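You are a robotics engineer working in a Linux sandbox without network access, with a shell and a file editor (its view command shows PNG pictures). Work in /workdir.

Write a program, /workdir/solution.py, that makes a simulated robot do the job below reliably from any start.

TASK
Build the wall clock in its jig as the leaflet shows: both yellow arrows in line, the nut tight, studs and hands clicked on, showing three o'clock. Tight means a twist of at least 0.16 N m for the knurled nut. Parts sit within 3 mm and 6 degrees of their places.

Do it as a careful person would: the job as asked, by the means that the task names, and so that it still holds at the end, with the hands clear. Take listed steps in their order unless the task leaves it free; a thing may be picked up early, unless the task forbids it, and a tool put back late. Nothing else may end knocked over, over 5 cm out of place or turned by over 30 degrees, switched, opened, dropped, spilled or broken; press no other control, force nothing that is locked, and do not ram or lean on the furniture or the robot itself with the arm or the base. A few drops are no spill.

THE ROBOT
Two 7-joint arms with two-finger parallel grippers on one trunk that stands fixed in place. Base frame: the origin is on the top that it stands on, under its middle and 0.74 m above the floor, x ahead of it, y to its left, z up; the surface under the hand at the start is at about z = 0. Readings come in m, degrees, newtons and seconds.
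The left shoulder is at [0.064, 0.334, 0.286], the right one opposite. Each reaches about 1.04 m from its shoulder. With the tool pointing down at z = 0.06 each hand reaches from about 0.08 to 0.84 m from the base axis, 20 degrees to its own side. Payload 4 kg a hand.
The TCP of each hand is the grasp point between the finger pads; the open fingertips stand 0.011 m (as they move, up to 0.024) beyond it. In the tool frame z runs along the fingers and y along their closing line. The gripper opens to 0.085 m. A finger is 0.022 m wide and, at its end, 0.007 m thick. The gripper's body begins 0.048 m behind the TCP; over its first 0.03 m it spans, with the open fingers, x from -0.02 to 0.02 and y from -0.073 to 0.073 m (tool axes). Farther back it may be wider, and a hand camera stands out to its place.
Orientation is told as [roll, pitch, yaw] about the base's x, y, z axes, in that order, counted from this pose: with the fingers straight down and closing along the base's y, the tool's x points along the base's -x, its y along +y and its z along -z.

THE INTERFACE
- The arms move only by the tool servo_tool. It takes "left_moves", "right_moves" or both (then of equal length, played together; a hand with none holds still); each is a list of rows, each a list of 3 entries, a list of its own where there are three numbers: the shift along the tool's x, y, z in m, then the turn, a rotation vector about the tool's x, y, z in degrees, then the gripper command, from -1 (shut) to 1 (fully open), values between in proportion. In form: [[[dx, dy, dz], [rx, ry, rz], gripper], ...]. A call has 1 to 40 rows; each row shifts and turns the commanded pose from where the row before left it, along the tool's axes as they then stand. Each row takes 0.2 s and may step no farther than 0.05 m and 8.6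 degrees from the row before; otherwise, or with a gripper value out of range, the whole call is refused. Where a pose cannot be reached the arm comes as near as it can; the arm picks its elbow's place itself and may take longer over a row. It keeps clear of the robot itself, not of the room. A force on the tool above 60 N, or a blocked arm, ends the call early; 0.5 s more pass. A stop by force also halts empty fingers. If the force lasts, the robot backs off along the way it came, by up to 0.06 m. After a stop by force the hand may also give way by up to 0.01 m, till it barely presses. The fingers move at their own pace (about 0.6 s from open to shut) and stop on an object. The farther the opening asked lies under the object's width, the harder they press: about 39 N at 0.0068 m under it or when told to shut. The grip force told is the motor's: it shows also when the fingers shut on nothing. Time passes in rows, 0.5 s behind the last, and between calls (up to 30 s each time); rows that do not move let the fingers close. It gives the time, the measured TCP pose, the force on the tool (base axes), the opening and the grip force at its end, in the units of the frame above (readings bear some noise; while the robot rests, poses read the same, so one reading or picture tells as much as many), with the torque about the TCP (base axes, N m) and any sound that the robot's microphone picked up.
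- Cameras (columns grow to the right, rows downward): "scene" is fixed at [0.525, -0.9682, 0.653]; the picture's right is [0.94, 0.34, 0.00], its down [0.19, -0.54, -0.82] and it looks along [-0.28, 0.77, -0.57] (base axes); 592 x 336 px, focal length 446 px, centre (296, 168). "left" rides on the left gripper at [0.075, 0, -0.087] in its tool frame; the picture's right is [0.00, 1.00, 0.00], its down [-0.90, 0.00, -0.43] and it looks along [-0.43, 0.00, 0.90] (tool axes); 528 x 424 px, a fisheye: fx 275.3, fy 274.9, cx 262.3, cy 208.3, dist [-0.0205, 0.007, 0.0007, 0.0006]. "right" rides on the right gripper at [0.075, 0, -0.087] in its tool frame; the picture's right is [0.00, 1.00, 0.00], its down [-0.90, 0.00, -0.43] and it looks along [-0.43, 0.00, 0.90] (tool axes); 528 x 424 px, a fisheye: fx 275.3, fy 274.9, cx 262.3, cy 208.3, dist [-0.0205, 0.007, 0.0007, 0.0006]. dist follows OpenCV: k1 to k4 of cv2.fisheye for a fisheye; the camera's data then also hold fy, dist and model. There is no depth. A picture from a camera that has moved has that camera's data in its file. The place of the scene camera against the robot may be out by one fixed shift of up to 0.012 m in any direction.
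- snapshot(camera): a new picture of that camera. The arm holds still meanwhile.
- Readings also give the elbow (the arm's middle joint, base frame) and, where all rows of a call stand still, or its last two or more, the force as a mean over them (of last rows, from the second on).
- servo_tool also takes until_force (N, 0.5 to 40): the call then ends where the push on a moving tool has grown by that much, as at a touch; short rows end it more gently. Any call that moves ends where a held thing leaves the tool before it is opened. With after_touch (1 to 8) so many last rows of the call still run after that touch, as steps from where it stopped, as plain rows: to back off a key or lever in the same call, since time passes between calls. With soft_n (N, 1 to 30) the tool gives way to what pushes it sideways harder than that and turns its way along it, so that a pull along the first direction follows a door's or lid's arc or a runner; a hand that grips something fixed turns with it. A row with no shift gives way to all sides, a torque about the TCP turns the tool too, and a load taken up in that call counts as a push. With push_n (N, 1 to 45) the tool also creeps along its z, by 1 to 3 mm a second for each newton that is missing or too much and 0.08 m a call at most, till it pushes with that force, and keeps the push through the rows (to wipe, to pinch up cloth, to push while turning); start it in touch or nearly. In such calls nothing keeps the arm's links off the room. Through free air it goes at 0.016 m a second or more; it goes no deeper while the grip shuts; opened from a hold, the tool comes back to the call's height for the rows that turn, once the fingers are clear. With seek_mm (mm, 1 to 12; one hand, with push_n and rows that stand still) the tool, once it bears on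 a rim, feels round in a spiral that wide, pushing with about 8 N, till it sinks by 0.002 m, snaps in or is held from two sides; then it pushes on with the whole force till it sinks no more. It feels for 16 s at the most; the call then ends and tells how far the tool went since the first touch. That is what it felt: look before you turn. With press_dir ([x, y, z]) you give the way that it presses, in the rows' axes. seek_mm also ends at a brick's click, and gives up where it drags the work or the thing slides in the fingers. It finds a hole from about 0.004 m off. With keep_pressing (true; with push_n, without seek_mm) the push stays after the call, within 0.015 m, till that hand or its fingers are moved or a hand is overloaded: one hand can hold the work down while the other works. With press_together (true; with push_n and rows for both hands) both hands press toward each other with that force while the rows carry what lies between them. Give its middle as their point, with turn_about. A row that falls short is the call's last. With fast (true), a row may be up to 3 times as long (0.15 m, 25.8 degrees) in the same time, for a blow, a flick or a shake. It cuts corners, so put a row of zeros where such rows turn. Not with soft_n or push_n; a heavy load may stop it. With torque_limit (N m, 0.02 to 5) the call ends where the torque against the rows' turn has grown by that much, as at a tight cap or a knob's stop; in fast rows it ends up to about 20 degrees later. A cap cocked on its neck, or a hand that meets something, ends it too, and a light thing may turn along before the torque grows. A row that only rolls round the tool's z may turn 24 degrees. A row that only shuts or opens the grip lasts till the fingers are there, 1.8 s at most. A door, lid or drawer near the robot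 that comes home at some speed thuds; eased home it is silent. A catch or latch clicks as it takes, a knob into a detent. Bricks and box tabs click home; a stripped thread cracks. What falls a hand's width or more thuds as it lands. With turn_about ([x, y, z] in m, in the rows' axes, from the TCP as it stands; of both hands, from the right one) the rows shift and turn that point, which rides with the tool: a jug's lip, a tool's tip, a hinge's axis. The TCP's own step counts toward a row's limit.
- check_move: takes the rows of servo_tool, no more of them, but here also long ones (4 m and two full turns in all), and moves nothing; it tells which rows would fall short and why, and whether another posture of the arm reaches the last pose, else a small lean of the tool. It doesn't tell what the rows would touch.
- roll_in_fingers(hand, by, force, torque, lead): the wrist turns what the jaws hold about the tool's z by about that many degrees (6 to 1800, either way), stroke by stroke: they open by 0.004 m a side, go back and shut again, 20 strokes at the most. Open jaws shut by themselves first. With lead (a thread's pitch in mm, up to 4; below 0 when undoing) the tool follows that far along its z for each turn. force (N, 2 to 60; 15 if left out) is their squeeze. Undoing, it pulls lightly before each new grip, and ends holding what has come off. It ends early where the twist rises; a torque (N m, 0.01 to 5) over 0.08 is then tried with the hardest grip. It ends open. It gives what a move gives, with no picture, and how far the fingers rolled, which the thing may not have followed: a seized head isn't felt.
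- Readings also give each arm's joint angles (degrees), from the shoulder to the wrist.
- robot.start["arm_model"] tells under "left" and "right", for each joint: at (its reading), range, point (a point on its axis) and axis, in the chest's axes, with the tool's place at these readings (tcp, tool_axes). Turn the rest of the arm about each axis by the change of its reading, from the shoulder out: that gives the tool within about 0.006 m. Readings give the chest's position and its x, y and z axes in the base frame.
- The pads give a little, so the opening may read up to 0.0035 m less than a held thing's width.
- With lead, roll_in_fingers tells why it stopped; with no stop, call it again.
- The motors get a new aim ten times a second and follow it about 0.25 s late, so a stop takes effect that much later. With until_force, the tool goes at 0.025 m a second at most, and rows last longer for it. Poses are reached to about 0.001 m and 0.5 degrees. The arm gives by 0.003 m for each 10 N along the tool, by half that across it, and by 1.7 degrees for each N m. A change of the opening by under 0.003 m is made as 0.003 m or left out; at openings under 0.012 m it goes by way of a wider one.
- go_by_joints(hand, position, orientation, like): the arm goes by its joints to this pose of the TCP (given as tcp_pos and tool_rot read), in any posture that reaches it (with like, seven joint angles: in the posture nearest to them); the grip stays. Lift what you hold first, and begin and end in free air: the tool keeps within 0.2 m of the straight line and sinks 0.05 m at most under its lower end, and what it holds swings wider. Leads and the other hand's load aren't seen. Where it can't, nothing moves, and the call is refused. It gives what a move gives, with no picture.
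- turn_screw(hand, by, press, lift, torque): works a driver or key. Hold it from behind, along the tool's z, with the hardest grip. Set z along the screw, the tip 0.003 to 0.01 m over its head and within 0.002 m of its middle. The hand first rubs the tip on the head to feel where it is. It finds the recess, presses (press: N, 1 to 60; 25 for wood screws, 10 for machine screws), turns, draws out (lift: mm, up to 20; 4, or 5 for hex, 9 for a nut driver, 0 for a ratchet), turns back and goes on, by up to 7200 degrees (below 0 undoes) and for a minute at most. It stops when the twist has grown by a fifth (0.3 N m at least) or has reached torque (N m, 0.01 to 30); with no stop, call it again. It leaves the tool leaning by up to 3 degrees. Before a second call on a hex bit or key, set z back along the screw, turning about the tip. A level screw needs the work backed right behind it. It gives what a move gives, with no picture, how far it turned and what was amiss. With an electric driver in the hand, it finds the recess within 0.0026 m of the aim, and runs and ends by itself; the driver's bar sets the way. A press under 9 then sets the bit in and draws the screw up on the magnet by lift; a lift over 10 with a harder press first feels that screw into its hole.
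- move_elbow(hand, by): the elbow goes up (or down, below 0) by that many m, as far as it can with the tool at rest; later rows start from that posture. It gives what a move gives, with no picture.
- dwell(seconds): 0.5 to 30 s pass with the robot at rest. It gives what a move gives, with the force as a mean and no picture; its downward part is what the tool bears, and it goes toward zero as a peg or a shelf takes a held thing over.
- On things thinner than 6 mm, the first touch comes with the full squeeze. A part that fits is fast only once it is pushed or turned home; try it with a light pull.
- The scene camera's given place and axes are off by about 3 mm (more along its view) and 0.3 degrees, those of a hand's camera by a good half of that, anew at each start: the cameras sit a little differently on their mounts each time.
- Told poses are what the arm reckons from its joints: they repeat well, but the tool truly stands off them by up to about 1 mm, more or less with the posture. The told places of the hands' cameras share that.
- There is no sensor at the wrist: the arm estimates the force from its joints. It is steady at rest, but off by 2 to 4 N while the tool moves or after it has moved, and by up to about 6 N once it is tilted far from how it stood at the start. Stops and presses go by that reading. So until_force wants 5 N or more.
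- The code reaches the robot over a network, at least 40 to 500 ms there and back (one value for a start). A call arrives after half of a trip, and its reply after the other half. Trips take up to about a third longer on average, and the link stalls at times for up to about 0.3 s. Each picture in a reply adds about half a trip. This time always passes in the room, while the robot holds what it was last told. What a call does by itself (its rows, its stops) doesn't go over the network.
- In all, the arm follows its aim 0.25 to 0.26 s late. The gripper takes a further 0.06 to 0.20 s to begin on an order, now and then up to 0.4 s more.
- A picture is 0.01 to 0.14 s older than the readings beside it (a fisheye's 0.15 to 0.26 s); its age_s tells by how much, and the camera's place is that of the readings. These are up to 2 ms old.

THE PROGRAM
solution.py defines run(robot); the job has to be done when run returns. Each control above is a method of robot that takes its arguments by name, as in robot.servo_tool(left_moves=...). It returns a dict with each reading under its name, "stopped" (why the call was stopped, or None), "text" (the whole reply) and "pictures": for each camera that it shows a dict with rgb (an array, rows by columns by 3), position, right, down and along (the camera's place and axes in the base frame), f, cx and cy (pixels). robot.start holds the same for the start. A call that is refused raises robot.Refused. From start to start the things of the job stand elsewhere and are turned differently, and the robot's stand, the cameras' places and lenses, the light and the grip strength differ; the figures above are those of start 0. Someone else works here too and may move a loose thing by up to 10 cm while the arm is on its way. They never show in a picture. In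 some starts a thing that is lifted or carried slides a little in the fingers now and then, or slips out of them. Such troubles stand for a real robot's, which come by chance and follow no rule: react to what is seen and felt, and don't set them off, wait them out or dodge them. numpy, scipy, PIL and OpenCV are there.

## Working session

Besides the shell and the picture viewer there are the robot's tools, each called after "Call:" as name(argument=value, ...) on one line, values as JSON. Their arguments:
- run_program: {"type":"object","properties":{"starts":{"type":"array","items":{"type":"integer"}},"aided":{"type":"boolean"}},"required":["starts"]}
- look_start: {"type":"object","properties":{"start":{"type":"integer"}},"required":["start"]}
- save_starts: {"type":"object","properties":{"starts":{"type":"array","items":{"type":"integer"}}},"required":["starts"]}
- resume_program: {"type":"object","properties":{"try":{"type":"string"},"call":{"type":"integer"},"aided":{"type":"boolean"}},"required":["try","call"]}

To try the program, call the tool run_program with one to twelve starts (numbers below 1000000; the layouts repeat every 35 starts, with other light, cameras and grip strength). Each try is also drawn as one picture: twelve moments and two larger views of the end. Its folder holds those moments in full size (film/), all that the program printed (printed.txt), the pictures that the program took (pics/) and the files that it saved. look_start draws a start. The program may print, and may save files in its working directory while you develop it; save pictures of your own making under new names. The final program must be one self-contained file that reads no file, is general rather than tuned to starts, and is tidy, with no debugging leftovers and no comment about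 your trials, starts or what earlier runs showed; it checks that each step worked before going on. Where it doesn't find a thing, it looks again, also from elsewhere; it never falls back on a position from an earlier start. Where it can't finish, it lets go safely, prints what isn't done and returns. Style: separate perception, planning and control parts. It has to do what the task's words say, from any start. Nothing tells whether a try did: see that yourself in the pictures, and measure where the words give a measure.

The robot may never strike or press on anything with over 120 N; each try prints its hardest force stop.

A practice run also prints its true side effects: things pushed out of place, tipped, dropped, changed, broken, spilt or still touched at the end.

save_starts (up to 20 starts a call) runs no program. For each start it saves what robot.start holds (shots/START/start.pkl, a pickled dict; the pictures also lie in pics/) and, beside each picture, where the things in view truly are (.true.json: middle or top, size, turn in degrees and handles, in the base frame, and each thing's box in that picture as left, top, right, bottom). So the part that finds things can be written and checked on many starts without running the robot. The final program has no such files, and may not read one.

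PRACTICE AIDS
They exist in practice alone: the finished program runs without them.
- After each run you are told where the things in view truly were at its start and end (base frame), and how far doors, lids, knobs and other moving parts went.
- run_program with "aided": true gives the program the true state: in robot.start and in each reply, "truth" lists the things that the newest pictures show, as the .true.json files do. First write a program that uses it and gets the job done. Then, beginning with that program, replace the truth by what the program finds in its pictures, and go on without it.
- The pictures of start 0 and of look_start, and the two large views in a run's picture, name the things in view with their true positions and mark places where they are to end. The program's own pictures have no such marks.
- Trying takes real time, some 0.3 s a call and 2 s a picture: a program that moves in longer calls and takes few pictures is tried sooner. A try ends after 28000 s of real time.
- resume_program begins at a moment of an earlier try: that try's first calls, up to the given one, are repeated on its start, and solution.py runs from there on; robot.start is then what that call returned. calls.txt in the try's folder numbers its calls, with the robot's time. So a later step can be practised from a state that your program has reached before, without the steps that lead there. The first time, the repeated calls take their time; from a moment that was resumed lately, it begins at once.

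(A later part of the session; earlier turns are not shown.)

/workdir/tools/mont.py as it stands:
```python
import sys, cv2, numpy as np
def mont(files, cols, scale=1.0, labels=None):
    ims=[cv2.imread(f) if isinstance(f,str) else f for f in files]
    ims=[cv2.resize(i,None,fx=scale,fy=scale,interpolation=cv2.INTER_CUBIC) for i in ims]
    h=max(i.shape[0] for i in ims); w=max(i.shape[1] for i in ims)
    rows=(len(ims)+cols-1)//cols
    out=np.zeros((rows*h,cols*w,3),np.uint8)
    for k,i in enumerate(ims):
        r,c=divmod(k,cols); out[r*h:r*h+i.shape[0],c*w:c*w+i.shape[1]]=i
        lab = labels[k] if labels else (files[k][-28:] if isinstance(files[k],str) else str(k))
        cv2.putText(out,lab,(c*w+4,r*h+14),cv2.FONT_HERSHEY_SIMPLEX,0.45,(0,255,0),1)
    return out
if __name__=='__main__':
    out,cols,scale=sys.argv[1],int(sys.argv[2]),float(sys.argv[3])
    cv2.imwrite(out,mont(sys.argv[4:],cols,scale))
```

```bash
cd /workdir; cat src/60_kinematics.py
```

```text
# ======================================================================================
# Planning: kinematics, clearance and routes
# ======================================================================================

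JOINT_MARGIN = 3.0
SWING_TO_MAST = 112.0
CRUISE_HEIGHTS = (0.15, 0.25, 0.36)
SIGHT = np.array([-np.sin(np.radians(13.0)), 0.0, np.cos(np.radians(13.0))])


def tool_down(camera_side, lean=0.0):
    """The tool's axes with the fingers down, leaning toward the side on which the camera rides."""
    return turn(Z, camera_side + 180.0) @ DOWN @ turn(Y, lean)


def viewpoint(target, distance, axes):
    """The tool's pose from which its camera sees a target clear of the fingers."""
    return Pose(target - axes @ (MOUNT.p + distance * SIGHT), axes)


class Chain:
    """The joints of one arm (degrees), from the shoulder to the wrist."""

    def __init__(self, start, hand):
        model = start["arm_model"][hand]
        chest = Pose(start["chest position"], orthonormal(np.array(start["chest axes"], float).T))
        self.limits = np.array(model["range"], float)
        self.limits[0, 1] = min(self.limits[0, 1], SWING_TO_MAST)
        self._anchor(chest @ Pose(model["tcp"], orthonormal(np.array(model["tool_axes"], float).T)),
                     chest.apply(model["point"]), unit(np.array(model["axis"], float) @ chest.R.T))
        self._anchor(*self.forward(-np.array(model["at"], float)))
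        self.shoulder = np.r_[self.points[0, :2], self.points[1, 2]]
        self.upper, self.lower = np.diff(self.points[1::2, 2])
        self.wrist_to_tool = self.tool.p[2] - self.points[5, 2]
        self.senses = np.sign(self.axes.sum(1))

    def _anchor(self, tool, points, axes):
        self.tool, self.points, self.axes = tool, points, axes
        self.spin = np.cross(np.eye(3)[None], axes[:, None])
        self.spin_twice = self.spin @ self.spin

    def forward(self, joints):
        """The tool's pose, a point on each joint's axis, and these axes."""
        angles = np.radians(joints)[:, None, None]
        steps = np.eye(3) + np.sin(angles) * self.spin + (1 - np.cos(angles)) * self.spin_twice
        rotation, shift = np.eye(3), np.zeros(3)
        points, axes = np.empty((7, 3)), np.empty((7, 3))
        for i, step in enumerate(steps):
            points[i], axes[i] = rotation @ self.points[i] + shift, rotation @ self.axes[i]
            rotation = rotation @ step
            shift = points[i] - rotation @ self.points[i]
        return Pose(shift, rotation) @ self.tool, points, axes

    def margin(self, joints):
        return float(np.minimum(joints - self.limits[:, 0], self.limits[:, 1] - joints).min())

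    def track(self, joints, goal):
        """The joints that reach a near goal with the least motion, as the arm does it; else None."""
        for _ in range(12):
            tool, points, axes = self.forward(joints)
            swing = goal.R @ tool.R.T
            error = np.r_[goal.p - tool.p, 0.15 * (swing - swing.T)[(2, 0, 1), (1, 2, 0)]]
            if np.linalg.norm(error) < 0.3 * MM:
                return joints if self.margin(joints) >= JOINT_MARGIN else None
            jacobian = np.vstack([np.cross(axes, tool.p - points).T, 0.3 * axes.T])
            step = np.degrees(jacobian.T @ np.linalg.solve(jacobian @ jacobian.T + 1e-5 * np.eye(6), error))
            joints = joints + step * min(1.0, 15.0 / np.abs(step).max())
        return None

    def follow(self, joints, goals):
        """The postures along straight tool moves through the goals; None if the arm can't follow."""
        trail, here = [], self.forward(joints)[0]
        for goal in goals:
            distance, angle = here.gap(goal)
            count = int(max(distance / 0.025, angle / 10.0)) + 1
            for share in np.arange(1, count + 1) / count:
                before, joints = joints, self.track(joints, here.toward(goal, share))
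                if joints is None or np.abs(joints - before).max() > 25.0:
                    return None
                trail.append(joints)
            here = goal
        return trail

    def _rough_postures(self, goal, swivel):
        reach = goal.p - goal.axis * self.wrist_to_tool - self.shoulder
        cosine = (reach @ reach - self.upper ** 2 - self.lower ** 2) / (2 * self.upper * self.lower)
        if abs(cosine) >= 1.0:
            return
        elbow = np.degrees(np.arccos(cosine))
        folded = turn(Z, swivel) @ (self.upper * Z + self.lower * turn(Y, elbow) @ Z)
        ahead = reach[0] ** 2 + reach[1] ** 2 - folded[1] ** 2
        if ahead <= 0.0:
            return
        lean = np.degrees(np.arctan2(np.sqrt(ahead), reach[2]) - np.arctan2(folded[0], folded[2]))
        base = wrap(heading(reach) - heading([np.sqrt(ahead), folded[1]]))
        forearm = turn(Z, base) @ turn(Y, lean) @ turn(Z, swivel) @ turn(Y, elbow)
        wrist = forearm.T @ goal.R @ self.tool.R.T
        bend = angle_between(wrist[:, 2], Z)
        for sense in (1.0, -1.0):
            roll = heading(sense * wrist[:, 2])
            spin = heading((turn(Y, -sense * bend) @ turn(Z, -roll) @ wrist)[:, 0])
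            yield np.array([base, lean, swivel, elbow, roll, sense * bend, spin]) * self.senses

    def strain(self, joints):
        """How awkward a posture is: twisted limbs and joints near their stops."""
        room = np.minimum(joints - self.limits[:, 0], self.limits[:, 1] - joints)
        return float((joints[2] / 60) ** 2 + (joints[4] / 130) ** 2 + (np.maximum(0.0, 1 - room / 20) ** 2).sum() * 2)

    def effort(self, joints, posture):
        """What it costs to go from one posture into another."""
        return self.strain(posture) + float(np.abs(posture - joints).max()) / 150.0

    def postures(self, goal, swivels=(0, 25, -25, 50, -50, 75, -75)):
        """Postures that put the tool at the goal, the easiest first."""
        rough = [joints for swivel in swivels for joints in self._rough_postures(goal, swivel)
                 if self.margin(joints) > 0.0]
        for joints in sorted(rough, key=self.strain):
            exact = self.track(joints, goal)
            if exact is not None:
                yield exact

    @staticmethod
    def tucked(base, spin):
        """A posture with the hand high and drawn in."""
        return np.array([base, -25.0, 0.0, 68.0, 0.0, 108.0, np.clip(spin, -160.0, 160.0)])

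    def limbs(self, joints):
        """The tool's pose and points along the middle of the arm's links."""
        tool, points, _ = self.forward(joints)
        corners = np.array([points[1], points[3], points[5], tool.p - tool.axis * 0.19])
        shares = np.linspace(0.0, 1.0, 9)[1:, None, None]
        return tool, (corners[:-1] + (corners[1:] - corners[:-1]) * shares).reshape(-1, 3)

    def bodies(self, joints, radius=56):
        """The arm as an obstacle."""
        tool, points, _ = self.forward(joints)
        corners = [points[1], points[3], points[5], tool.p - tool.axis * 0.15]
        return [*(upright(pair, radius) for pair in zip(corners, corners[1:])), (hand_bulk(), tool)]


@functools.lru_cache(maxsize=None)
def hand_bulk():
    return Shape(finger_solids(FULL_OPENING, 42, 10) + palm_solids(FULL_OPENING, 15), spacing=500)


@functools.lru_cache(maxsize=None)
def _hand_probes(opening_mm, margin, closing):
    opening = opening_mm * MM
    fingers = [solid.skin(3 if solid.high > 0 else 8) for solid in finger_solids(opening, closing, margin)]
    return np.vstack(fingers + [solid.skin(14) for solid in palm_solids(opening, margin + 3)])


def hand_probes(opening, margin, closing=0.0):
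    """Points on the hand's surface (tool frame), grown by a margin, with the pads swept inward by closing (mm)."""
    return _hand_probes(round(opening / MM), margin, closing)


def touches(points, bodies, radius=0.0):
    """Whether any point comes within the radius of any body (shape, pose)."""
    middle = points.mean(0)
    spread = np.linalg.norm(points - middle, axis=1).max() + radius
    for shape, pose in bodies:
        centre = pose.local(middle)
        if (centre < shape.low - spread).any() or (centre > shape.high + spread).any():
            continue
        local = pose.local(points)
        near = local[((local > shape.low - radius) & (local < shape.high + radius)).all(1)]
        if len(near) and shape.distance(near).min() < radius:
            return True
    return False


class Mover:
    """An arm with its hand and load among obstacles."""

    LINK_RADIUS, LINK_MARGIN = 0.054, 0.008
    TRAVEL_MARGIN = 0.008
    STRIDE = np.array([3.0, 3.0, 4.0, 4.0, 8.0, 8.0, 10.0])

    def __init__(self, chain, bodies, probes):
        self.chain, self.bodies, self.probes = chain, bodies, probes
        self.column = upright([chain.shoulder - Z * 0.09, chain.shoulder + Z * 0.06], 75)

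    def hand_fits(self, tool, margin=0.0, probes=None):
        return not touches(tool.apply(self.probes if probes is None else probes), [*self.bodies, self.column], margin)

    def links_fit(self, joints, margin=LINK_MARGIN):
        return not touches(self.chain.limbs(joints)[1], self.bodies, self.LINK_RADIUS + margin)

    def fits(self, joints):
        return self.links_fit(joints) and self.hand_fits(self.chain.forward(joints)[0], self.TRAVEL_MARGIN)

    def can_go_on(self, joints, onward, margin=LINK_MARGIN):
        trail = self.chain.follow(joints, onward)
        return trail is not None and all(self.links_fit(posture, margin) for posture in [joints, *trail])

    def posture_for(self, goal, onward=()):
        """A free posture at the goal from which the tool can move on through further poses."""
        for joints in itertools.islice(self.chain.postures(goal), 6):
            if self.can_go_on(joints, onward):
                return joints
        return None

    def _sweep(self, joints, target):
        """The legs and postures of a move by joints, cut up so that the tool keeps near its line."""
        count = int(np.abs(target - joints).max() / 5.0) + 2
        trail = list(np.linspace(joints, target, count + 1))
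        places = np.array([self.chain.forward(posture)[0].p for posture in trail])
        stray = np.linalg.norm(places - np.linspace(places[0], places[-1], len(places)), axis=1).max()
        if stray < 0.15 and places[:, 2].min() > min(places[0, 2], places[-1, 2]) - 0.035:
            return [target], trail[1:]
        (first_legs, first), (last_legs, last) = (self._sweep(*ends) for ends in (
            (joints, trail[count // 2]), (trail[count // 2], target)))
        return first_legs + last_legs, first + last

    def _trace(self, joints, stops):
        """Checks a way through poses (straight moves) and postures (moves by joints)."""
        legs, trail = [], [joints]
        for stop in stops:
            if isinstance(stop, Pose):
                new_legs, part = [stop], self.chain.follow(trail[-1], [stop])
            else:
                new_legs, part = self._sweep(trail[-1], stop)
            if part is None:
                return None, None
            legs, trail = legs + new_legs, trail + part
        return legs, trail

    def _is_clear(self, joints, ends, extra=0.0):
        """Whether a posture on a route is clear of everything, with room to spare away from the route's ends."""
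        tool = self.chain.forward(joints)[0]
        room = min(self.TRAVEL_MARGIN + extra, np.linalg.norm(ends - tool.p, axis=1).min() / 8)
        return self.links_fit(joints, extra) and self.hand_fits(tool, room)

    def _strides(self, joints, target, ends):
        """The postures on the direct way of the joints to a target, as far as it is clear."""
        steps = np.linspace(joints, target, int(np.abs((target - joints) / self.STRIDE).max()) + 2)[1:]
        return list(itertools.takewhile(lambda step: self._is_clear(step, ends, 0.002), steps))

    def _explore(self, start, goal, ends, chance):
        """Postures that link two others, found by growing a tree of clear moves from each; None if they don't meet."""
        anchors = np.array([start, goal, *(self.chain.tucked(end[0], end[6]) for end in (start, goal))])
        low, high = (self.chain.limits + [JOINT_MARGIN, -JOINT_MARGIN]).T
        trees = [[[start]], [[goal]]]

        def grow(tree, target):
            path = min(tree, key=lambda path: np.linalg.norm((path[-1] - target) / self.STRIDE))
            steps = self._strides(path[-1], target, ends)
            tree += [path + [step] for step in steps[::-3]]
            return path + steps[-1:]

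        def linked(first, second):
            return any(np.allclose(step, second) for step in self._strides(first, second, ends)[-1:])

        for round_ in range(200):
            target = chance.dirichlet([0.5] * 4) @ anchors + chance.normal(0, 30, 7)
            first = grow(trees[round_ % 2], np.clip(target, low, high))
            second = grow(trees[1 - round_ % 2], first[-1])
            if np.allclose(first[-1], second[-1]):
                path, kept = (first + second[-2::-1])[::-1 if round_ % 2 else 1], [0]
                while kept[-1] < len(path) - 1:
                    shortcuts = (i for i in range(len(path) - 1, kept[-1], -1) if linked(path[kept[-1]], path[i]))
                    kept.append(next(shortcuts, kept[-1] + 1))
                return [path[i] for i in kept[1:]]
        return None

    def route(self, joints, posture, onward=(), exact=False):
        """Legs (poses for straight moves, postures for moves by joints) to a posture's pose, or None.

        Unless exact, the arm may arrive in another posture that serves as well.
        """
        here, goal = self.chain.forward(joints)[0], self.chain.forward(posture)[0]
        ends = np.array([here.p, goal.p])

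        def above(pose, height):
            return pose.raised(max(0.0, height - pose.p[2]))

        def climbs(start, pose):
            trails = [self.chain.follow(start, [above(pose, height)]) for height in (0.0, *CRUISE_HEIGHTS)]
            return [(self.chain.forward(trail[-1])[0], trail[-1]) for trail in trails
                    if trail and all(self._is_clear(step, ends) for step in trail[1:])]

        def ways():
            for height in () if exact else (0.0, *CRUISE_HEIGHTS[:2]):
                yield [above(here, height), above(goal, height), goal]
            pairs = sorted(itertools.product(climbs(joints, here), climbs(posture, goal)),
                           key=lambda pair: pair[0][0].p[2] + pair[1][0].p[2])
            tucked = [self.chain.tucked(end[0], end[6]) for end in (joints, posture)]
            for via, ((rise, _), (_, fall)) in itertools.product(([], tucked[1:], tucked[:1], tucked), pairs):
                yield [rise, *via, fall, goal]
            chance = np.random.default_rng(0)
            for (rise, risen), (_, fall) in pairs[:1] + pairs[-2:]:
                via = self._explore(risen, fall, ends, chance)
                if via:
                    yield [rise, *via, goal]

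        for stops in ways():
            legs, trail = self._trace(joints, stops)
            if (trail and self.chain.strain(trail[-1]) < self.chain.strain(posture) + 0.5
                    and self.can_go_on(trail[-1], onward, 0.002) and all(self._is_clear(step, ends) for step in trail[2:])):
                return legs
        return None
```

```bash
cd /workdir; cat src/20_models.py; cat exp/dev.py exp/rec.py
```

```text
# ======================================================================================
# Models (sizes in mm; every shape has z up and x toward its arrow, hanger or tip)
# ======================================================================================

POCKET_FLOOR, DISC_LEVEL, SHAFT_TOP = 40.0, 52.0, 91.0
MOVEMENT_HEIGHT = 16.0
DISC_RADIUS, DISC_THICKNESS = 90.0, 14.0
HOUR_RING, ARROW_RING = 74.0, 55.0
PEG_RING = [80.1 * direction(angle)[:2] for angle in range(0, 360, 60)]
HOUR_SPOTS = {hour: HOUR_RING * direction(-30.0 * hour) for hour in range(1, 13)}
RACK_SPOTS = [(x, y) for x in (-42, 0, 42) for y in (-63, -21, 21, 63)]
WASHER_PEGS = [(-40, 52), (-40, 0), (-40, -52)]
HAND_PEGS = [(3, 39), (45, 39)]

JIG = Shape([cylinder(90, (0, 5.2), sides=48), box((-51.5, 51.5), (-51.5, 51.5), (6, POCKET_FLOOR)),
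             box((51, 124), (-19.7, 19.7), (0, 38.6)),
             *[box(x, y, (POCKET_FLOOR, 47)) for x, y in [
                 ((-34, -31), (-31, 31)), ((-31, 31), (-34, -31)), ((-31, 31), (31, 34)),
                 ((31, 34), (-31, -14)), ((31, 34), (14, 31))]],
             box((-11, 11), (89, 111), (0, 3)), box((-11, 11), (-111, -89), (0, 3)),
             cylinder(5, (3, 6), (0, 100), sides=12), cylinder(5, (3, 6), (0, -100), sides=12),
             *[cylinder(5.75, (6, 52), spot, sides=16) for spot in PEG_RING]],
            marks=[([(98.9, -13.8), (120.8, 0), (98.9, 13.8)], 39.3, 1),
                   ([(95.3, -18), (123.3, -18), (123.3, 18), (95.3, 18)], 39.1, 1)], spacing=3)
TRAY = Shape([box((-65, 65), (-75, 75), (0, 8)), box((-8, 58), (-2, 6), (8, 18)),
              *[cylinder(8, (8, 18), spot, sides=16) for spot in WASHER_PEGS],
              *[cylinder(4, (18, 24), spot, sides=12) for spot in WASHER_PEGS],
              *[cylinder(5, (8, 18), spot, sides=12) for spot in HAND_PEGS]], spacing=3)
RACK = Shape([box((-57, 57), (-78, 78), (0, 12))], holes=RACK_SPOTS, spacing=3)
PEDESTAL = Shape([cylinder(60, (0, 50))], spacing=10)
LEAFLET = Shape([box((0, 1), (-202.5, 202.5), (22, 312))], spacing=8)
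LEAFLET_LEAN = 30.0

# Room that the arms keep out of: the table, the leaflet's stand, and all behind it or far beside it.
TABLE = Shape([box((-2000, 2000), (-2000, 2000), (-100, 0))], spacing=5000)
LEAFLET_STAND = Shape([box((-3, 200), (-210, 210), (18, 320))], spacing=5000)
SURROUNDINGS = Shape([box((222, 900), (-2000, 2000), (0, 2000)), box((-2000, 2000), (735, 1500), (0, 2000))],
                     spacing=5000)
UNSEEN = Shape([box((200, 2000), (-2000, 2000), (0, 300))], spacing=5000)

MOVEMENT = Shape([Prism([(27.8, -26.3), (27.8, 26.3), (26.3, 27.8), (-26.3, 27.8), (-27.8, 26.3), (-27.8, -26.3),
                         (-26.3, -27.8), (26.3, -27.8)], 1.2, 15.2), box((28, 46), (-10, 10), (3, 4.5)),
                  cylinder(5, (MOVEMENT_HEIGHT, 35), sides=16), cylinder(3.1, (35, 43.5), sides=12),
                  cylinder(1.4, (43.5, 51), sides=8)])
SHAFT = Shape(MOVEMENT.solids[2:], spacing=0.7)
DISC = Shape([cylinder(DISC_RADIUS, (0, DISC_THICKNESS), sides=72)], holes=[spot[:2] for spot in HOUR_SPOTS.values()],
             spacing=1.3)
RUBBER_WASHER = Shape([cylinder(13, (0, 2))], marks=[(circle(5.5)[::-1], 2, 1)])
STEEL_WASHER = Shape([cylinder(11.4, (0, 1.6))], marks=[(circle(5.3)[::-1], 1.6, 1)])
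NUT = Shape([cylinder(11.7, (0, 7))], marks=[(circle(4.8)[::-1], 7, 1)], creases=0.0)


def stud(radius, height, creases, tone=None):
    return Shape([cylinder(radius, (0, height), tone=tone), cylinder(2.9, (-5, 0), tone="one", sides=12),
                  cylinder(1.9, (-6.5, -5), tone="one", sides=8)], spacing=1, creases=creases)


def clock_hand(length, shoulder, half_width):
    blade = [(5, -3.1), (shoulder, -half_width), (length, 0), (shoulder, half_width), (5, 3.1)]
    return Shape([cylinder(7, (0, 7), tone="one"), Prism(blade, 0, 1.5, "one")])


GOLD_STUD = stud(8.7, 8.5, 0.0)
WHITE_STUD = stud(5.9, 9.0, 0.4, "one")
HOUR_HAND = clock_hand(47, 33, 5.6)
MINUTE_HAND = clock_hand(66, 46, 4.1)


def ramp(value, nil, full):
    return np.clip((value - nil) / (full - nil), 0.0, 1.0)


def whiteness(colour):
    return colour.min(-1)


def redness(colour):
    return 0.4 * (colour[..., 0] - colour[..., 1])


def is_grey(colour):
    return ramp(colour.max(-1) - colour.min(-1), 0.58, 0.40)


def is_brass(colour):
    return ramp(colour @ [-1.0, 2.0, -1.0], 0.25, 0.45) * ramp(colour @ [1.0, -1.0, 0.0], -0.2, 0.0)


def is_red(colour):
    return ramp(colour @ [1.0, -1.0, 0.0], 0.55, 0.85) * ramp(colour @ [0.0, 1.0, -1.0], -0.4, -0.1)


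class Finish(typing.NamedTuple):
    """How a surface looks. Of a colour (log of r, g, b), the tint rises toward it and the hue is 1 on it."""
    tint: typing.Callable = None
    hue: typing.Callable = None


PLAIN, METAL, WHITE = Finish(), Finish(None, is_grey), Finish(whiteness, is_grey)
BRASS, RED = Finish(None, is_brass), Finish(redness, is_red)


class Kind:
    """A sort of part; least_score is how well pictures must bear it out."""

    def __init__(self, name, shape, count, finish, least_score, spins=False, two_sided=False):
        self.name, self.shape, self.count, self.finish, self.least_score = name, shape, count, finish, least_score
        self.spins, self.two_sided = spins, two_sided
        self.middle = (shape.low + np.minimum(shape.high, [1.0, 1.0, MOVEMENT_HEIGHT * MM])) / 2
        self.radius = float(np.linalg.norm(shape.vertices() - self.middle, axis=1).max())
        self.feet = np.vstack([shape.points, shape.points * [0.6, 0.6, 1.0]])

    def is_steady(self, rotation):
        """Whether a part can lie like this without leaning on anything."""
        on_rim_and_pin = self.shape is GOLD_STUD and abs(angle_between(rotation[:, 2], Z) - 45) < 1
        return np.abs(rotation[2]).max() > 0.9999 or abs(rotation[2, 2]) < 0.01 or on_rim_and_pin

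    def turn_between(self, pose, other):
        """The angle between two poses, as far as it shows on such a part."""
        angle = angle_between(pose.axis, other.axis) if self.spins else pose.gap(other)[1]
        return min(angle, 180.0 - angle) if self.two_sided else angle


MOVEMENT_KIND = Kind("movement", MOVEMENT, 1, PLAIN, 0.38)
DISC_KIND = Kind("disc", DISC, 1, PLAIN, 0.55)
RUBBER_KIND = Kind("rubber washer", RUBBER_WASHER, 1, RED, 0.42, spins=True, two_sided=True)
STEEL_KIND = Kind("steel washer", STEEL_WASHER, 1, METAL, 0.48, spins=True, two_sided=True)
NUT_KIND = Kind("knurled nut", NUT, 1, BRASS, 0.33, spins=True, two_sided=True)
GOLD_KIND = Kind("gold stud", GOLD_STUD, 4, BRASS, 0.38, spins=True)
WHITE_KIND = Kind("white stud", WHITE_STUD, 8, WHITE, 0.36, spins=True)
HOUR_KIND = Kind("hour hand", HOUR_HAND, 1, WHITE, 0.48)
MINUTE_KIND = Kind("minute hand", MINUTE_HAND, 1, WHITE, 0.5)
STUD_KINDS, HAND_KINDS, WASHER_KINDS = [GOLD_KIND, WHITE_KIND], [MINUTE_KIND, HOUR_KIND], [RUBBER_KIND, STEEL_KIND]
SMALL_KINDS = [MOVEMENT_KIND, *HAND_KINDS, NUT_KIND, *WASHER_KINDS, *STUD_KINDS]

# The robot's hand, in its tool frame.
DOWN = np.diag([-1.0, 1.0, -1.0])
FULL_OPENING = 0.085
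PAD_HALF_WIDTH = 0.011
MOUNT = Pose([0.075, 0, -0.0873], orthonormal(np.array([[0, 1, 0], [-0.903, 0, -0.4297], [-0.4297, 0, 0.903]]).T))
FISHEYE_FIELD = 1.02
CLEAR_EDGE = 0.15


def fingertip(opening):
    """How far the fingertips stand beyond the TCP."""
    return float(np.interp(opening / MM, [0, 12, 20, 30, 45, 60, 72, 85], [23.8, 24.1, 24.0, 23.3, 21.5, 18.8, 15.4, 10.9])) * MM


def finger_solids(opening, inner=0.0, outer=0.0):
    """Pads and knuckles; the pads are grown toward each other and sideways by so many mm."""
    gap, tip = opening / 2 / MM, fingertip(opening) / MM
    solids = []
    for side in (-1, 1):
        for half_width, (near, far), z in [(11 + outer, (-inner, 7.5 + outer), (tip - 37.5, tip)),
                                           (16 + outer, (0, 18 + outer), (tip - 45, tip - 35)),
                                           (20 + outer, (-8, 32 + outer), (tip - 62, tip - 45))]:
            solids.append(box((-half_width, half_width), sorted([side * (gap + near), side * (gap + far)]), z))
    return solids


def palm_solids(opening, margin=0.0):
    half_span = max(66.0, opening / 2 / MM + 32)
    blocks = [((-20, 20), (-half_span, half_span), (-100, fingertip(opening) / MM - 62)),
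              ((-32, 32), (-40, 40), (-100, -70)), ((-42, 42), (-43, 43), (-170, -100)),
              ((40, 102), (-22, 22), (-122, -80)), ((-62, -35), (-28, 28), (-122, -85)),
              ((40, 86), (-46, 46), (-168, -138))]
    return [box(*[(low - margin, high + margin) for low, high in block]) for block in blocks]


def hand_outline(opening):
    """What of the own hand hides things from its camera."""
    palm = box((-22, 22), (-75, 75), (-100, fingertip(opening) / MM - 62))
    return Shape([*finger_solids(opening, 0.8, 1.0), palm], spacing=50)


def upright(points, radius):
    """A round bar between two points (m), as a shape with its pose."""
    low, high = np.array(points, float)
    length = np.linalg.norm(high - low) / MM
    return Shape([cylinder(radius, (0, length), sides=12)], spacing=500), Pose(low, shortest_turn(Z, high - low))


# What stands on the table as part of the robot's trunk: the mast and the arms' feet.
TRUNK = [(Shape([cylinder(49, (0, 42), sides=16), cylinder(28, (42, 90), sides=8),
                 box((-122, 72), (-32, 32), (88, 127))], spacing=500), Pose()),
         upright([(0.02, 0, 0.11), (-0.1, 0, 0.6)], 24),
         upright([(0.06, 0.33, 0), (0.06, 0.33, 0.2)], 49), upright([(0.06, -0.33, 0), (0.06, -0.33, 0.2)], 49)]
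_job_run = run
def things_true(rec):
    t = rec.last_truth or []
    return t.get('things', t) if isinstance(t, dict) else t
def jl(scene, p): return np.round(scene.jig.local(p) * 1000, 1)
def desc(scene, part): return f"{part.kind.name}@{jl(scene, part.pose.p)} tilt {part.pose.tilt:.0f} yaw {wrap((heading(part.pose.axis) if part.kind.spins else part.pose.yaw) - scene.jig.yaw):.1f} tr {part.trust:.2f}"
def state_of(job):
    sc = job.scene; P = lambda p: (p.p, p.R); names = {id(v): k for k, v in globals().items() if isinstance(v, (Shape, Kind))}
    return dict(jig=P(sc.jig), leaflet=P(sc.room[1][1]), fixtures=[(names[id(s)], P(p)) for s, p in sc.fixtures],
                loose=[(names[id(p.kind)], P(p.pose), p.trust, p.measured) for p in sc.loose], built=[(names[id(p.kind)], P(p.pose)) for p in sc.built],
                mounts=[P(a.mount) for a in (job.crew.left, job.crew.right)], todo=len(job.todo), active=job.crew.active.hand,
                parked=[a.hand for a in job.crew.parked], joints=[a.joints for a in (job.crew.left, job.crew.right)], call=job.crew.rig.robot.n)
def trace(cls, name, before=None, after=None):
    f = getattr(cls, name)
    def g(*a, **k):
        if before: say(before(*a, **k))
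        t = time.process_time(); r = f(*a, **k)
        if after: say(after(r, *a, **k), f'cpu {time.process_time() - t:.1f}')
        return r
    setattr(cls, name, g)
JOB = []
def _ckpt(job, seat):
    pickle.dump(state_of(job), open(f'state{job.crew.rig.robot.n:04d}.pkl', 'wb'))
    return f"== {seat.name} t={job.crew.rig.readings['time_s']:.0f} call {job.crew.rig.robot.n}"
trace(Job, '_install', _ckpt)
trace(Handler, 'carry_out', lambda s, t: f"> move {desc(s.scene, t.part)} -> {t.goal.name if isinstance(t.goal, Seat) else 'rest ' + str(t.goal.tilt)} {t.arm.hand} cost {t.cost:.1f} slant {t.grasp.slant:.0f} spare {t.grasp.spare * 1000:.1f} w {t.grasp.grip.width * 1000:.1f}")
trace(Handler, 'finish', lambda s, seat, part: f"> finish {desc(s.scene, part)}")
trace(Scene, 'confirm', None, lambda r, s, part, v: f"> confirm {v.name} {r} {desc(s, part)}")
trace(Scene, 'refit_clock', None, lambda r, s, v, *a: f"> refit {v.name} {r} {desc(s, s.base)}")
trace(Scene, 'find_on_seat', None, lambda r, s, k, seat, v: f"> onseat {v.name} {k.name} score {r.score:.2f} off {np.round(seat.local(r.pose.p) * 1000, 1)} yaw {wrap(r.pose.yaw - seat.yaw):.1f}")
trace(Scene, 'take_stock', None, lambda r, s, vs, place, rad: f"> stock {[v.name for v in vs]} at {jl(s, place)}: " + '; '.join(desc(s, p) for p in s.loose if apart(p.middle, place) < rad + 0.02))
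trace(Finder, '_search', lambda s, kind, place, spared: f"> search {kind.name} missing {s.scene.missing(kind)} spared {spared}")
trace(Finder, 'take_inventory', None, lambda r, s: '> inventory ' + ' '.join(f"{k.name}:{len(s.scene.lying(k))}" for k in SMALL_KINDS + [DISC_KIND]) + f" fixtures {len(s.scene.fixtures)}")
trace(DiscCarrier, '_see', None, lambda r, s, guess: f"> disc seen {jl(s.scene, r.p)} yaw {wrap(r.yaw - s.scene.jig.yaw):.1f} tilt {r.tilt:.1f} guess {jl(s.scene, guess.p)}")
_ml = measure_load
def measure_load(view, load):
    f = _ml(view, load); say(f"> load {view.name} {load.kind.name} score {f.score:.2f} shift {np.round((f.pose.p - load.pose.p) * 1000, 1)} turn {np.round(turn_vector(f.pose.R @ load.pose.R.T), 1)}"); return f
_init = Job.__init__
def _job_init(s, robot): _init(s, robot); JOB.append(s)
Job.__init__ = _job_init
SAID = collections.Counter()
class Abort(Exception): pass
def print(*a):
    say('!!', *a, f"(call {JOB[0].crew.rig.robot.n})"); key = a, len(JOB[0].todo); SAID[key] += 1
    if SAID[key] >= (2 if 'in sight' in a[0] else 5): raise Abort('repeated')
_call = Rig.call
def call(s, control, **k):
    if s.readings['time_s'] > TIME_CAP and not SAID['cap']: SAID['cap'] = 1; raise Abort('time')
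    return _call(s, control, **k)
Rig.call = call
TIME_CAP = 2700
def run(robot):
    rec = Rec(robot)
    try: _job_run(rec)
    except Abort as e: say('!! ABORT', e)
    except Exception: say('!! CRASH', traceback.format_exc())
    job = JOB[0]; say('!! END', job.crew.rig.readings['time_s'], 'cpu', time.process_time())
    try: job.crew.look_at(job.scene.jig.p + Z * 0.095, (0.2, 0.24))
    except Exception as e: say('no last look', e)
import pickle, time, os, traceback
np.set_printoptions(suppress=True, linewidth=200, precision=2)
LOG = open('log.txt', 'w')
def say(*a):
    LOG.write(' '.join(map(str, a)) + '\n'); LOG.flush()
class Rec:
    def __init__(s, robot):
        s.r = robot; s.Refused = robot.Refused; s.n = 0; s.start = dict(robot.start); s.truth = {}; s.last_truth = None
    def __getattr__(s, name):
        def f(**kw):
            try: rep = getattr(s.r, name)(**kw)
            except s.r.Refused as e: say('  REFUSED', name, e); raise
            s.n += 1
            if name == 'snapshot': s.last_truth = rep.get('truth')
            hands = [h for h in ('left', 'right') if h + '_moves' in kw or kw.get('hand') == h]
            opt = {k: v for k, v in kw.items() if 'moves' not in k and k not in ('position', 'orientation', 'like', 'hand')}
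            say(f"  #{s.n} {name} {opt} t={rep.get('time_s')}", *[f"{h[0]} n={len(kw.get(h+'_moves',[]))} p={np.array(rep[h+'_tcp_pos'])*1000} r={rep[h+'_tool_rot']} F={rep[h+'_wrist_force']} w={rep[h+'_width']} g={rep[h+'_gripper_force']} q={np.round(rep[h+'_joint angles']).astype(int)}" for h in hands], rep['stopped'] or '')
            extra = [l for l in rep['text'].split('\n') if not l.startswith(('left_', 'right_', 'time_s', 'chest', 'truth')) and 'joints allow' not in l]
            if name != 'snapshot' and extra: say('     TEXT', ' | '.join(extra)[:500])
            return rep
        return f
_look = Arm.look
def look(self):
    v = _look(self); rec = self.rig.robot; pic = dict(self.rig.readings['pictures'][self.hand])
    pic['png'] = cv2.imencode('.png', np.asarray(pic.pop('rgb'), np.uint8))[1]
    v.name = f'v{rec.n:04d}'
    pickle.dump(dict(pic=pic, tool=(v.tool.p, v.tool.R), cam=(v.camera.p, v.camera.R), opening=v.opening, truth=rec.last_truth, hand=self.hand), open(v.name + '.pkl', 'wb'))
    return v
Arm.look = look
```

```bash
cd /workdir; grep -H "END" runs/025_*/log.txt; for s in 6 7 16; do echo start $s; grep -E "^==" runs/025_start$s/log.txt | awk '{printf "%s ", $0} END {print ""}' | sed 's/== //g; s/ call [0-9]*//g' | cut -c1-700; ls runs/025_start$s/v*.pkl | wc -l; done; cat tools/inv.py; cat tools/cases.py; nproc; free -m
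```

```text
runs/025_start0/log.txt:!! END 1069.0 cpu 156.926358108
runs/025_start1/log.txt:!! END 2338.1 cpu 410.728634001
runs/025_start12/log.txt:!! END 2701.4 cpu 375.964972366
runs/025_start16/log.txt:!! END 1795.8 cpu 260.111587496
runs/025_start18/log.txt:!! END 1475.3 cpu 274.215402321
runs/025_start2/log.txt:!! END 1552.5 cpu 282.489411172
runs/025_start3/log.txt:!! END 12.3 cpu 3.468172009
runs/025_start6/log.txt:!! END 1966.0 cpu 356.810658929
runs/025_start9/log.txt:!! END 880.1 cpu 147.572349453
start 6
movement t=667 movement t=691 rubber washer t=724 disc t=750 steel washer t=804 knurled nut t=840 knurled nut t=1148 knurled nut t=1673 
206
start 7
movement t=490 rubber washer t=521 disc t=547 steel washer t=614 knurled nut t=662 knurled nut t=925 
130
start 16
movement t=691 rubber washer t=732 disc t=756 steel washer t=803 knurled nut t=832 knurled nut t=1182 knurled nut t=1602 
208
"""inv.py RUN: every stock-taking against the truth"""
exec(open('/workdir/tools/cases.py').read())
import re
def found_in(r):
    for l in open(f'runs/{r}/log.txt'):
        m=re.match(r"> stock (\[.*?\]) at \[(.*?)\]:(.*)",l)
        if m: yield eval(m[1]),np.array(m[2].split(),float)*MM,re.findall(r'([a-z ]+)@\[(.*?)\] tilt (\d+) yaw (\S+) tr ([\d.]+)',m[3])
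def things(r,n):
    T=load(r,n)['truth'] or []; T=T.get('things',T) if isinstance(T,dict) else T
    return [t for t in T if t['name'] in TN]
if __name__=='__main__':
  for d in sorted(glob.glob(f'runs/{sys.argv[1]}_start*')):
    r=d[5:]
    if not glob.glob(d+'/state*'): continue
    sc=state(r,0); seen=collections.defaultdict(list); n=0
    for ns,pl,fs in found_in(r):
        n+=1
        for t in things(r,ns[0]):
            k=TN[t['name']]; c=np.array(t['centre'])
            if apart(c,sc.jig.apply(pl))>0.045 or (c[2]>0.045 and apart(c,sc.jig.p)<0.09): continue
            got=[(float(f[2]),f[4]) for f in fs if f[0].strip()==k.name and apart(sc.jig.apply(np.array(f[1].split(),float)*MM),c)<k.radius+0.002]
            ok=got and (abs(got[0][0]-t['tilt'])<12 or k.two_sided and abs(180-got[0][0]-t['tilt'])<12)
            seen[k.name,tuple(np.round(sc.jig.local(c)*1000).astype(int)),t['tilt']].append('.' if ok else f'{ns[0]}:{got[0][0]:.0f}' if got else ns[0]+':-')
    print(r[4:],n,'stocks,',len(seen),'things')
    for k,v in seen.items():
        if set(v)!={'.'}: print('   ',k[0],*k[1],'tilt',k[2],' '.join(v)[:110])
exec(open('/workdir/tools/dev.py').read())
import os
def cases(runs,names,per=3):
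    """(run, view names, truth, other truths) for close pairs that show a part"""
    out=[]
    for r in runs:
        fn=f'/tmp/cases_{r}.pkl'
        if not os.path.exists(fn):
            cs=[]; sc=state(r,0)
            for ns,pl in stocks(r):
                ds=[load(r,n) for n in ns]; pl=sc.jig.apply(pl); T=ds[0]['truth'] or []; T=T.get('things',T) if isinstance(T,dict) else T
                cs+=[(r,ns,t) for t in T if t['name'] in TN and apart(np.array(t['centre']),pl)<0.055 and t['centre'][2]<0.05]
            pickle.dump(cs,open(fn,'wb'))
        seen={}
        for c in pickle.load(open(fn,'rb')):
            k=(c[2]['name'],tuple(c[2]['centre']))
            if TN[c[2]['name']].name in names and seen.setdefault(k,0)<per: seen[k]+=1; out.append(c)
    return out
def evaluate(cs,verbose=True):
    bad=0; errs=[]; scs=[]
    for r,ns,t in cs:
        kind=TN[t['name']]; sc=state(r,0); vs=[recview(r,n) for n in ns]; c=np.array(t['centre'])
        if not all(v.shows(c[None]+unit(v.camera.p-c)*0.016,sc.screens())[0] for v in vs): continue
        look=CloseLook(vs,sc.supports()); m=vs[0].at_height(vs[0].project(c),0.012)+[0.001,-0.001,0]
        rough=Pose.level(np.zeros(3),0 if kind.spins else t['yaw']+90); rough=rough.shifted(m-rough.apply(kind.middle))
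        f=look.recognise(kind,rough); p=sc.settled(kind,f.pose); e=(p.apply(kind.middle)-c)*1000
        dt=abs(p.tilt-t['tilt']); dt=min(dt,abs(180-p.tilt-t['tilt'])) if kind.two_sided else dt
        wrong=dt>8 or np.abs(e[:2]).max()>2 or abs(e[2])>2; bad+=wrong; errs.append(e); scs.append(f.score)
        if wrong and verbose: print('  ',r,ns[0],kind.name,'true',t['tilt'],t['foot_top_z'],'got %.0f'%p.tilt,np.round(e,1),'%.2f'%f.score)
    print('cases',len(errs),'bad',bad,'median err',np.round(np.median(np.abs(errs),0),2),'scores',np.round(np.percentile(scs,[0,10,50]),2),flush=True)
R23=['023_start2','023_start0','023_start9','023_start7']
2
               total        used        free      shared  buff/cache   available
Mem:            3984         360        3464          13         394        3624
Swap:              0           0           0
```

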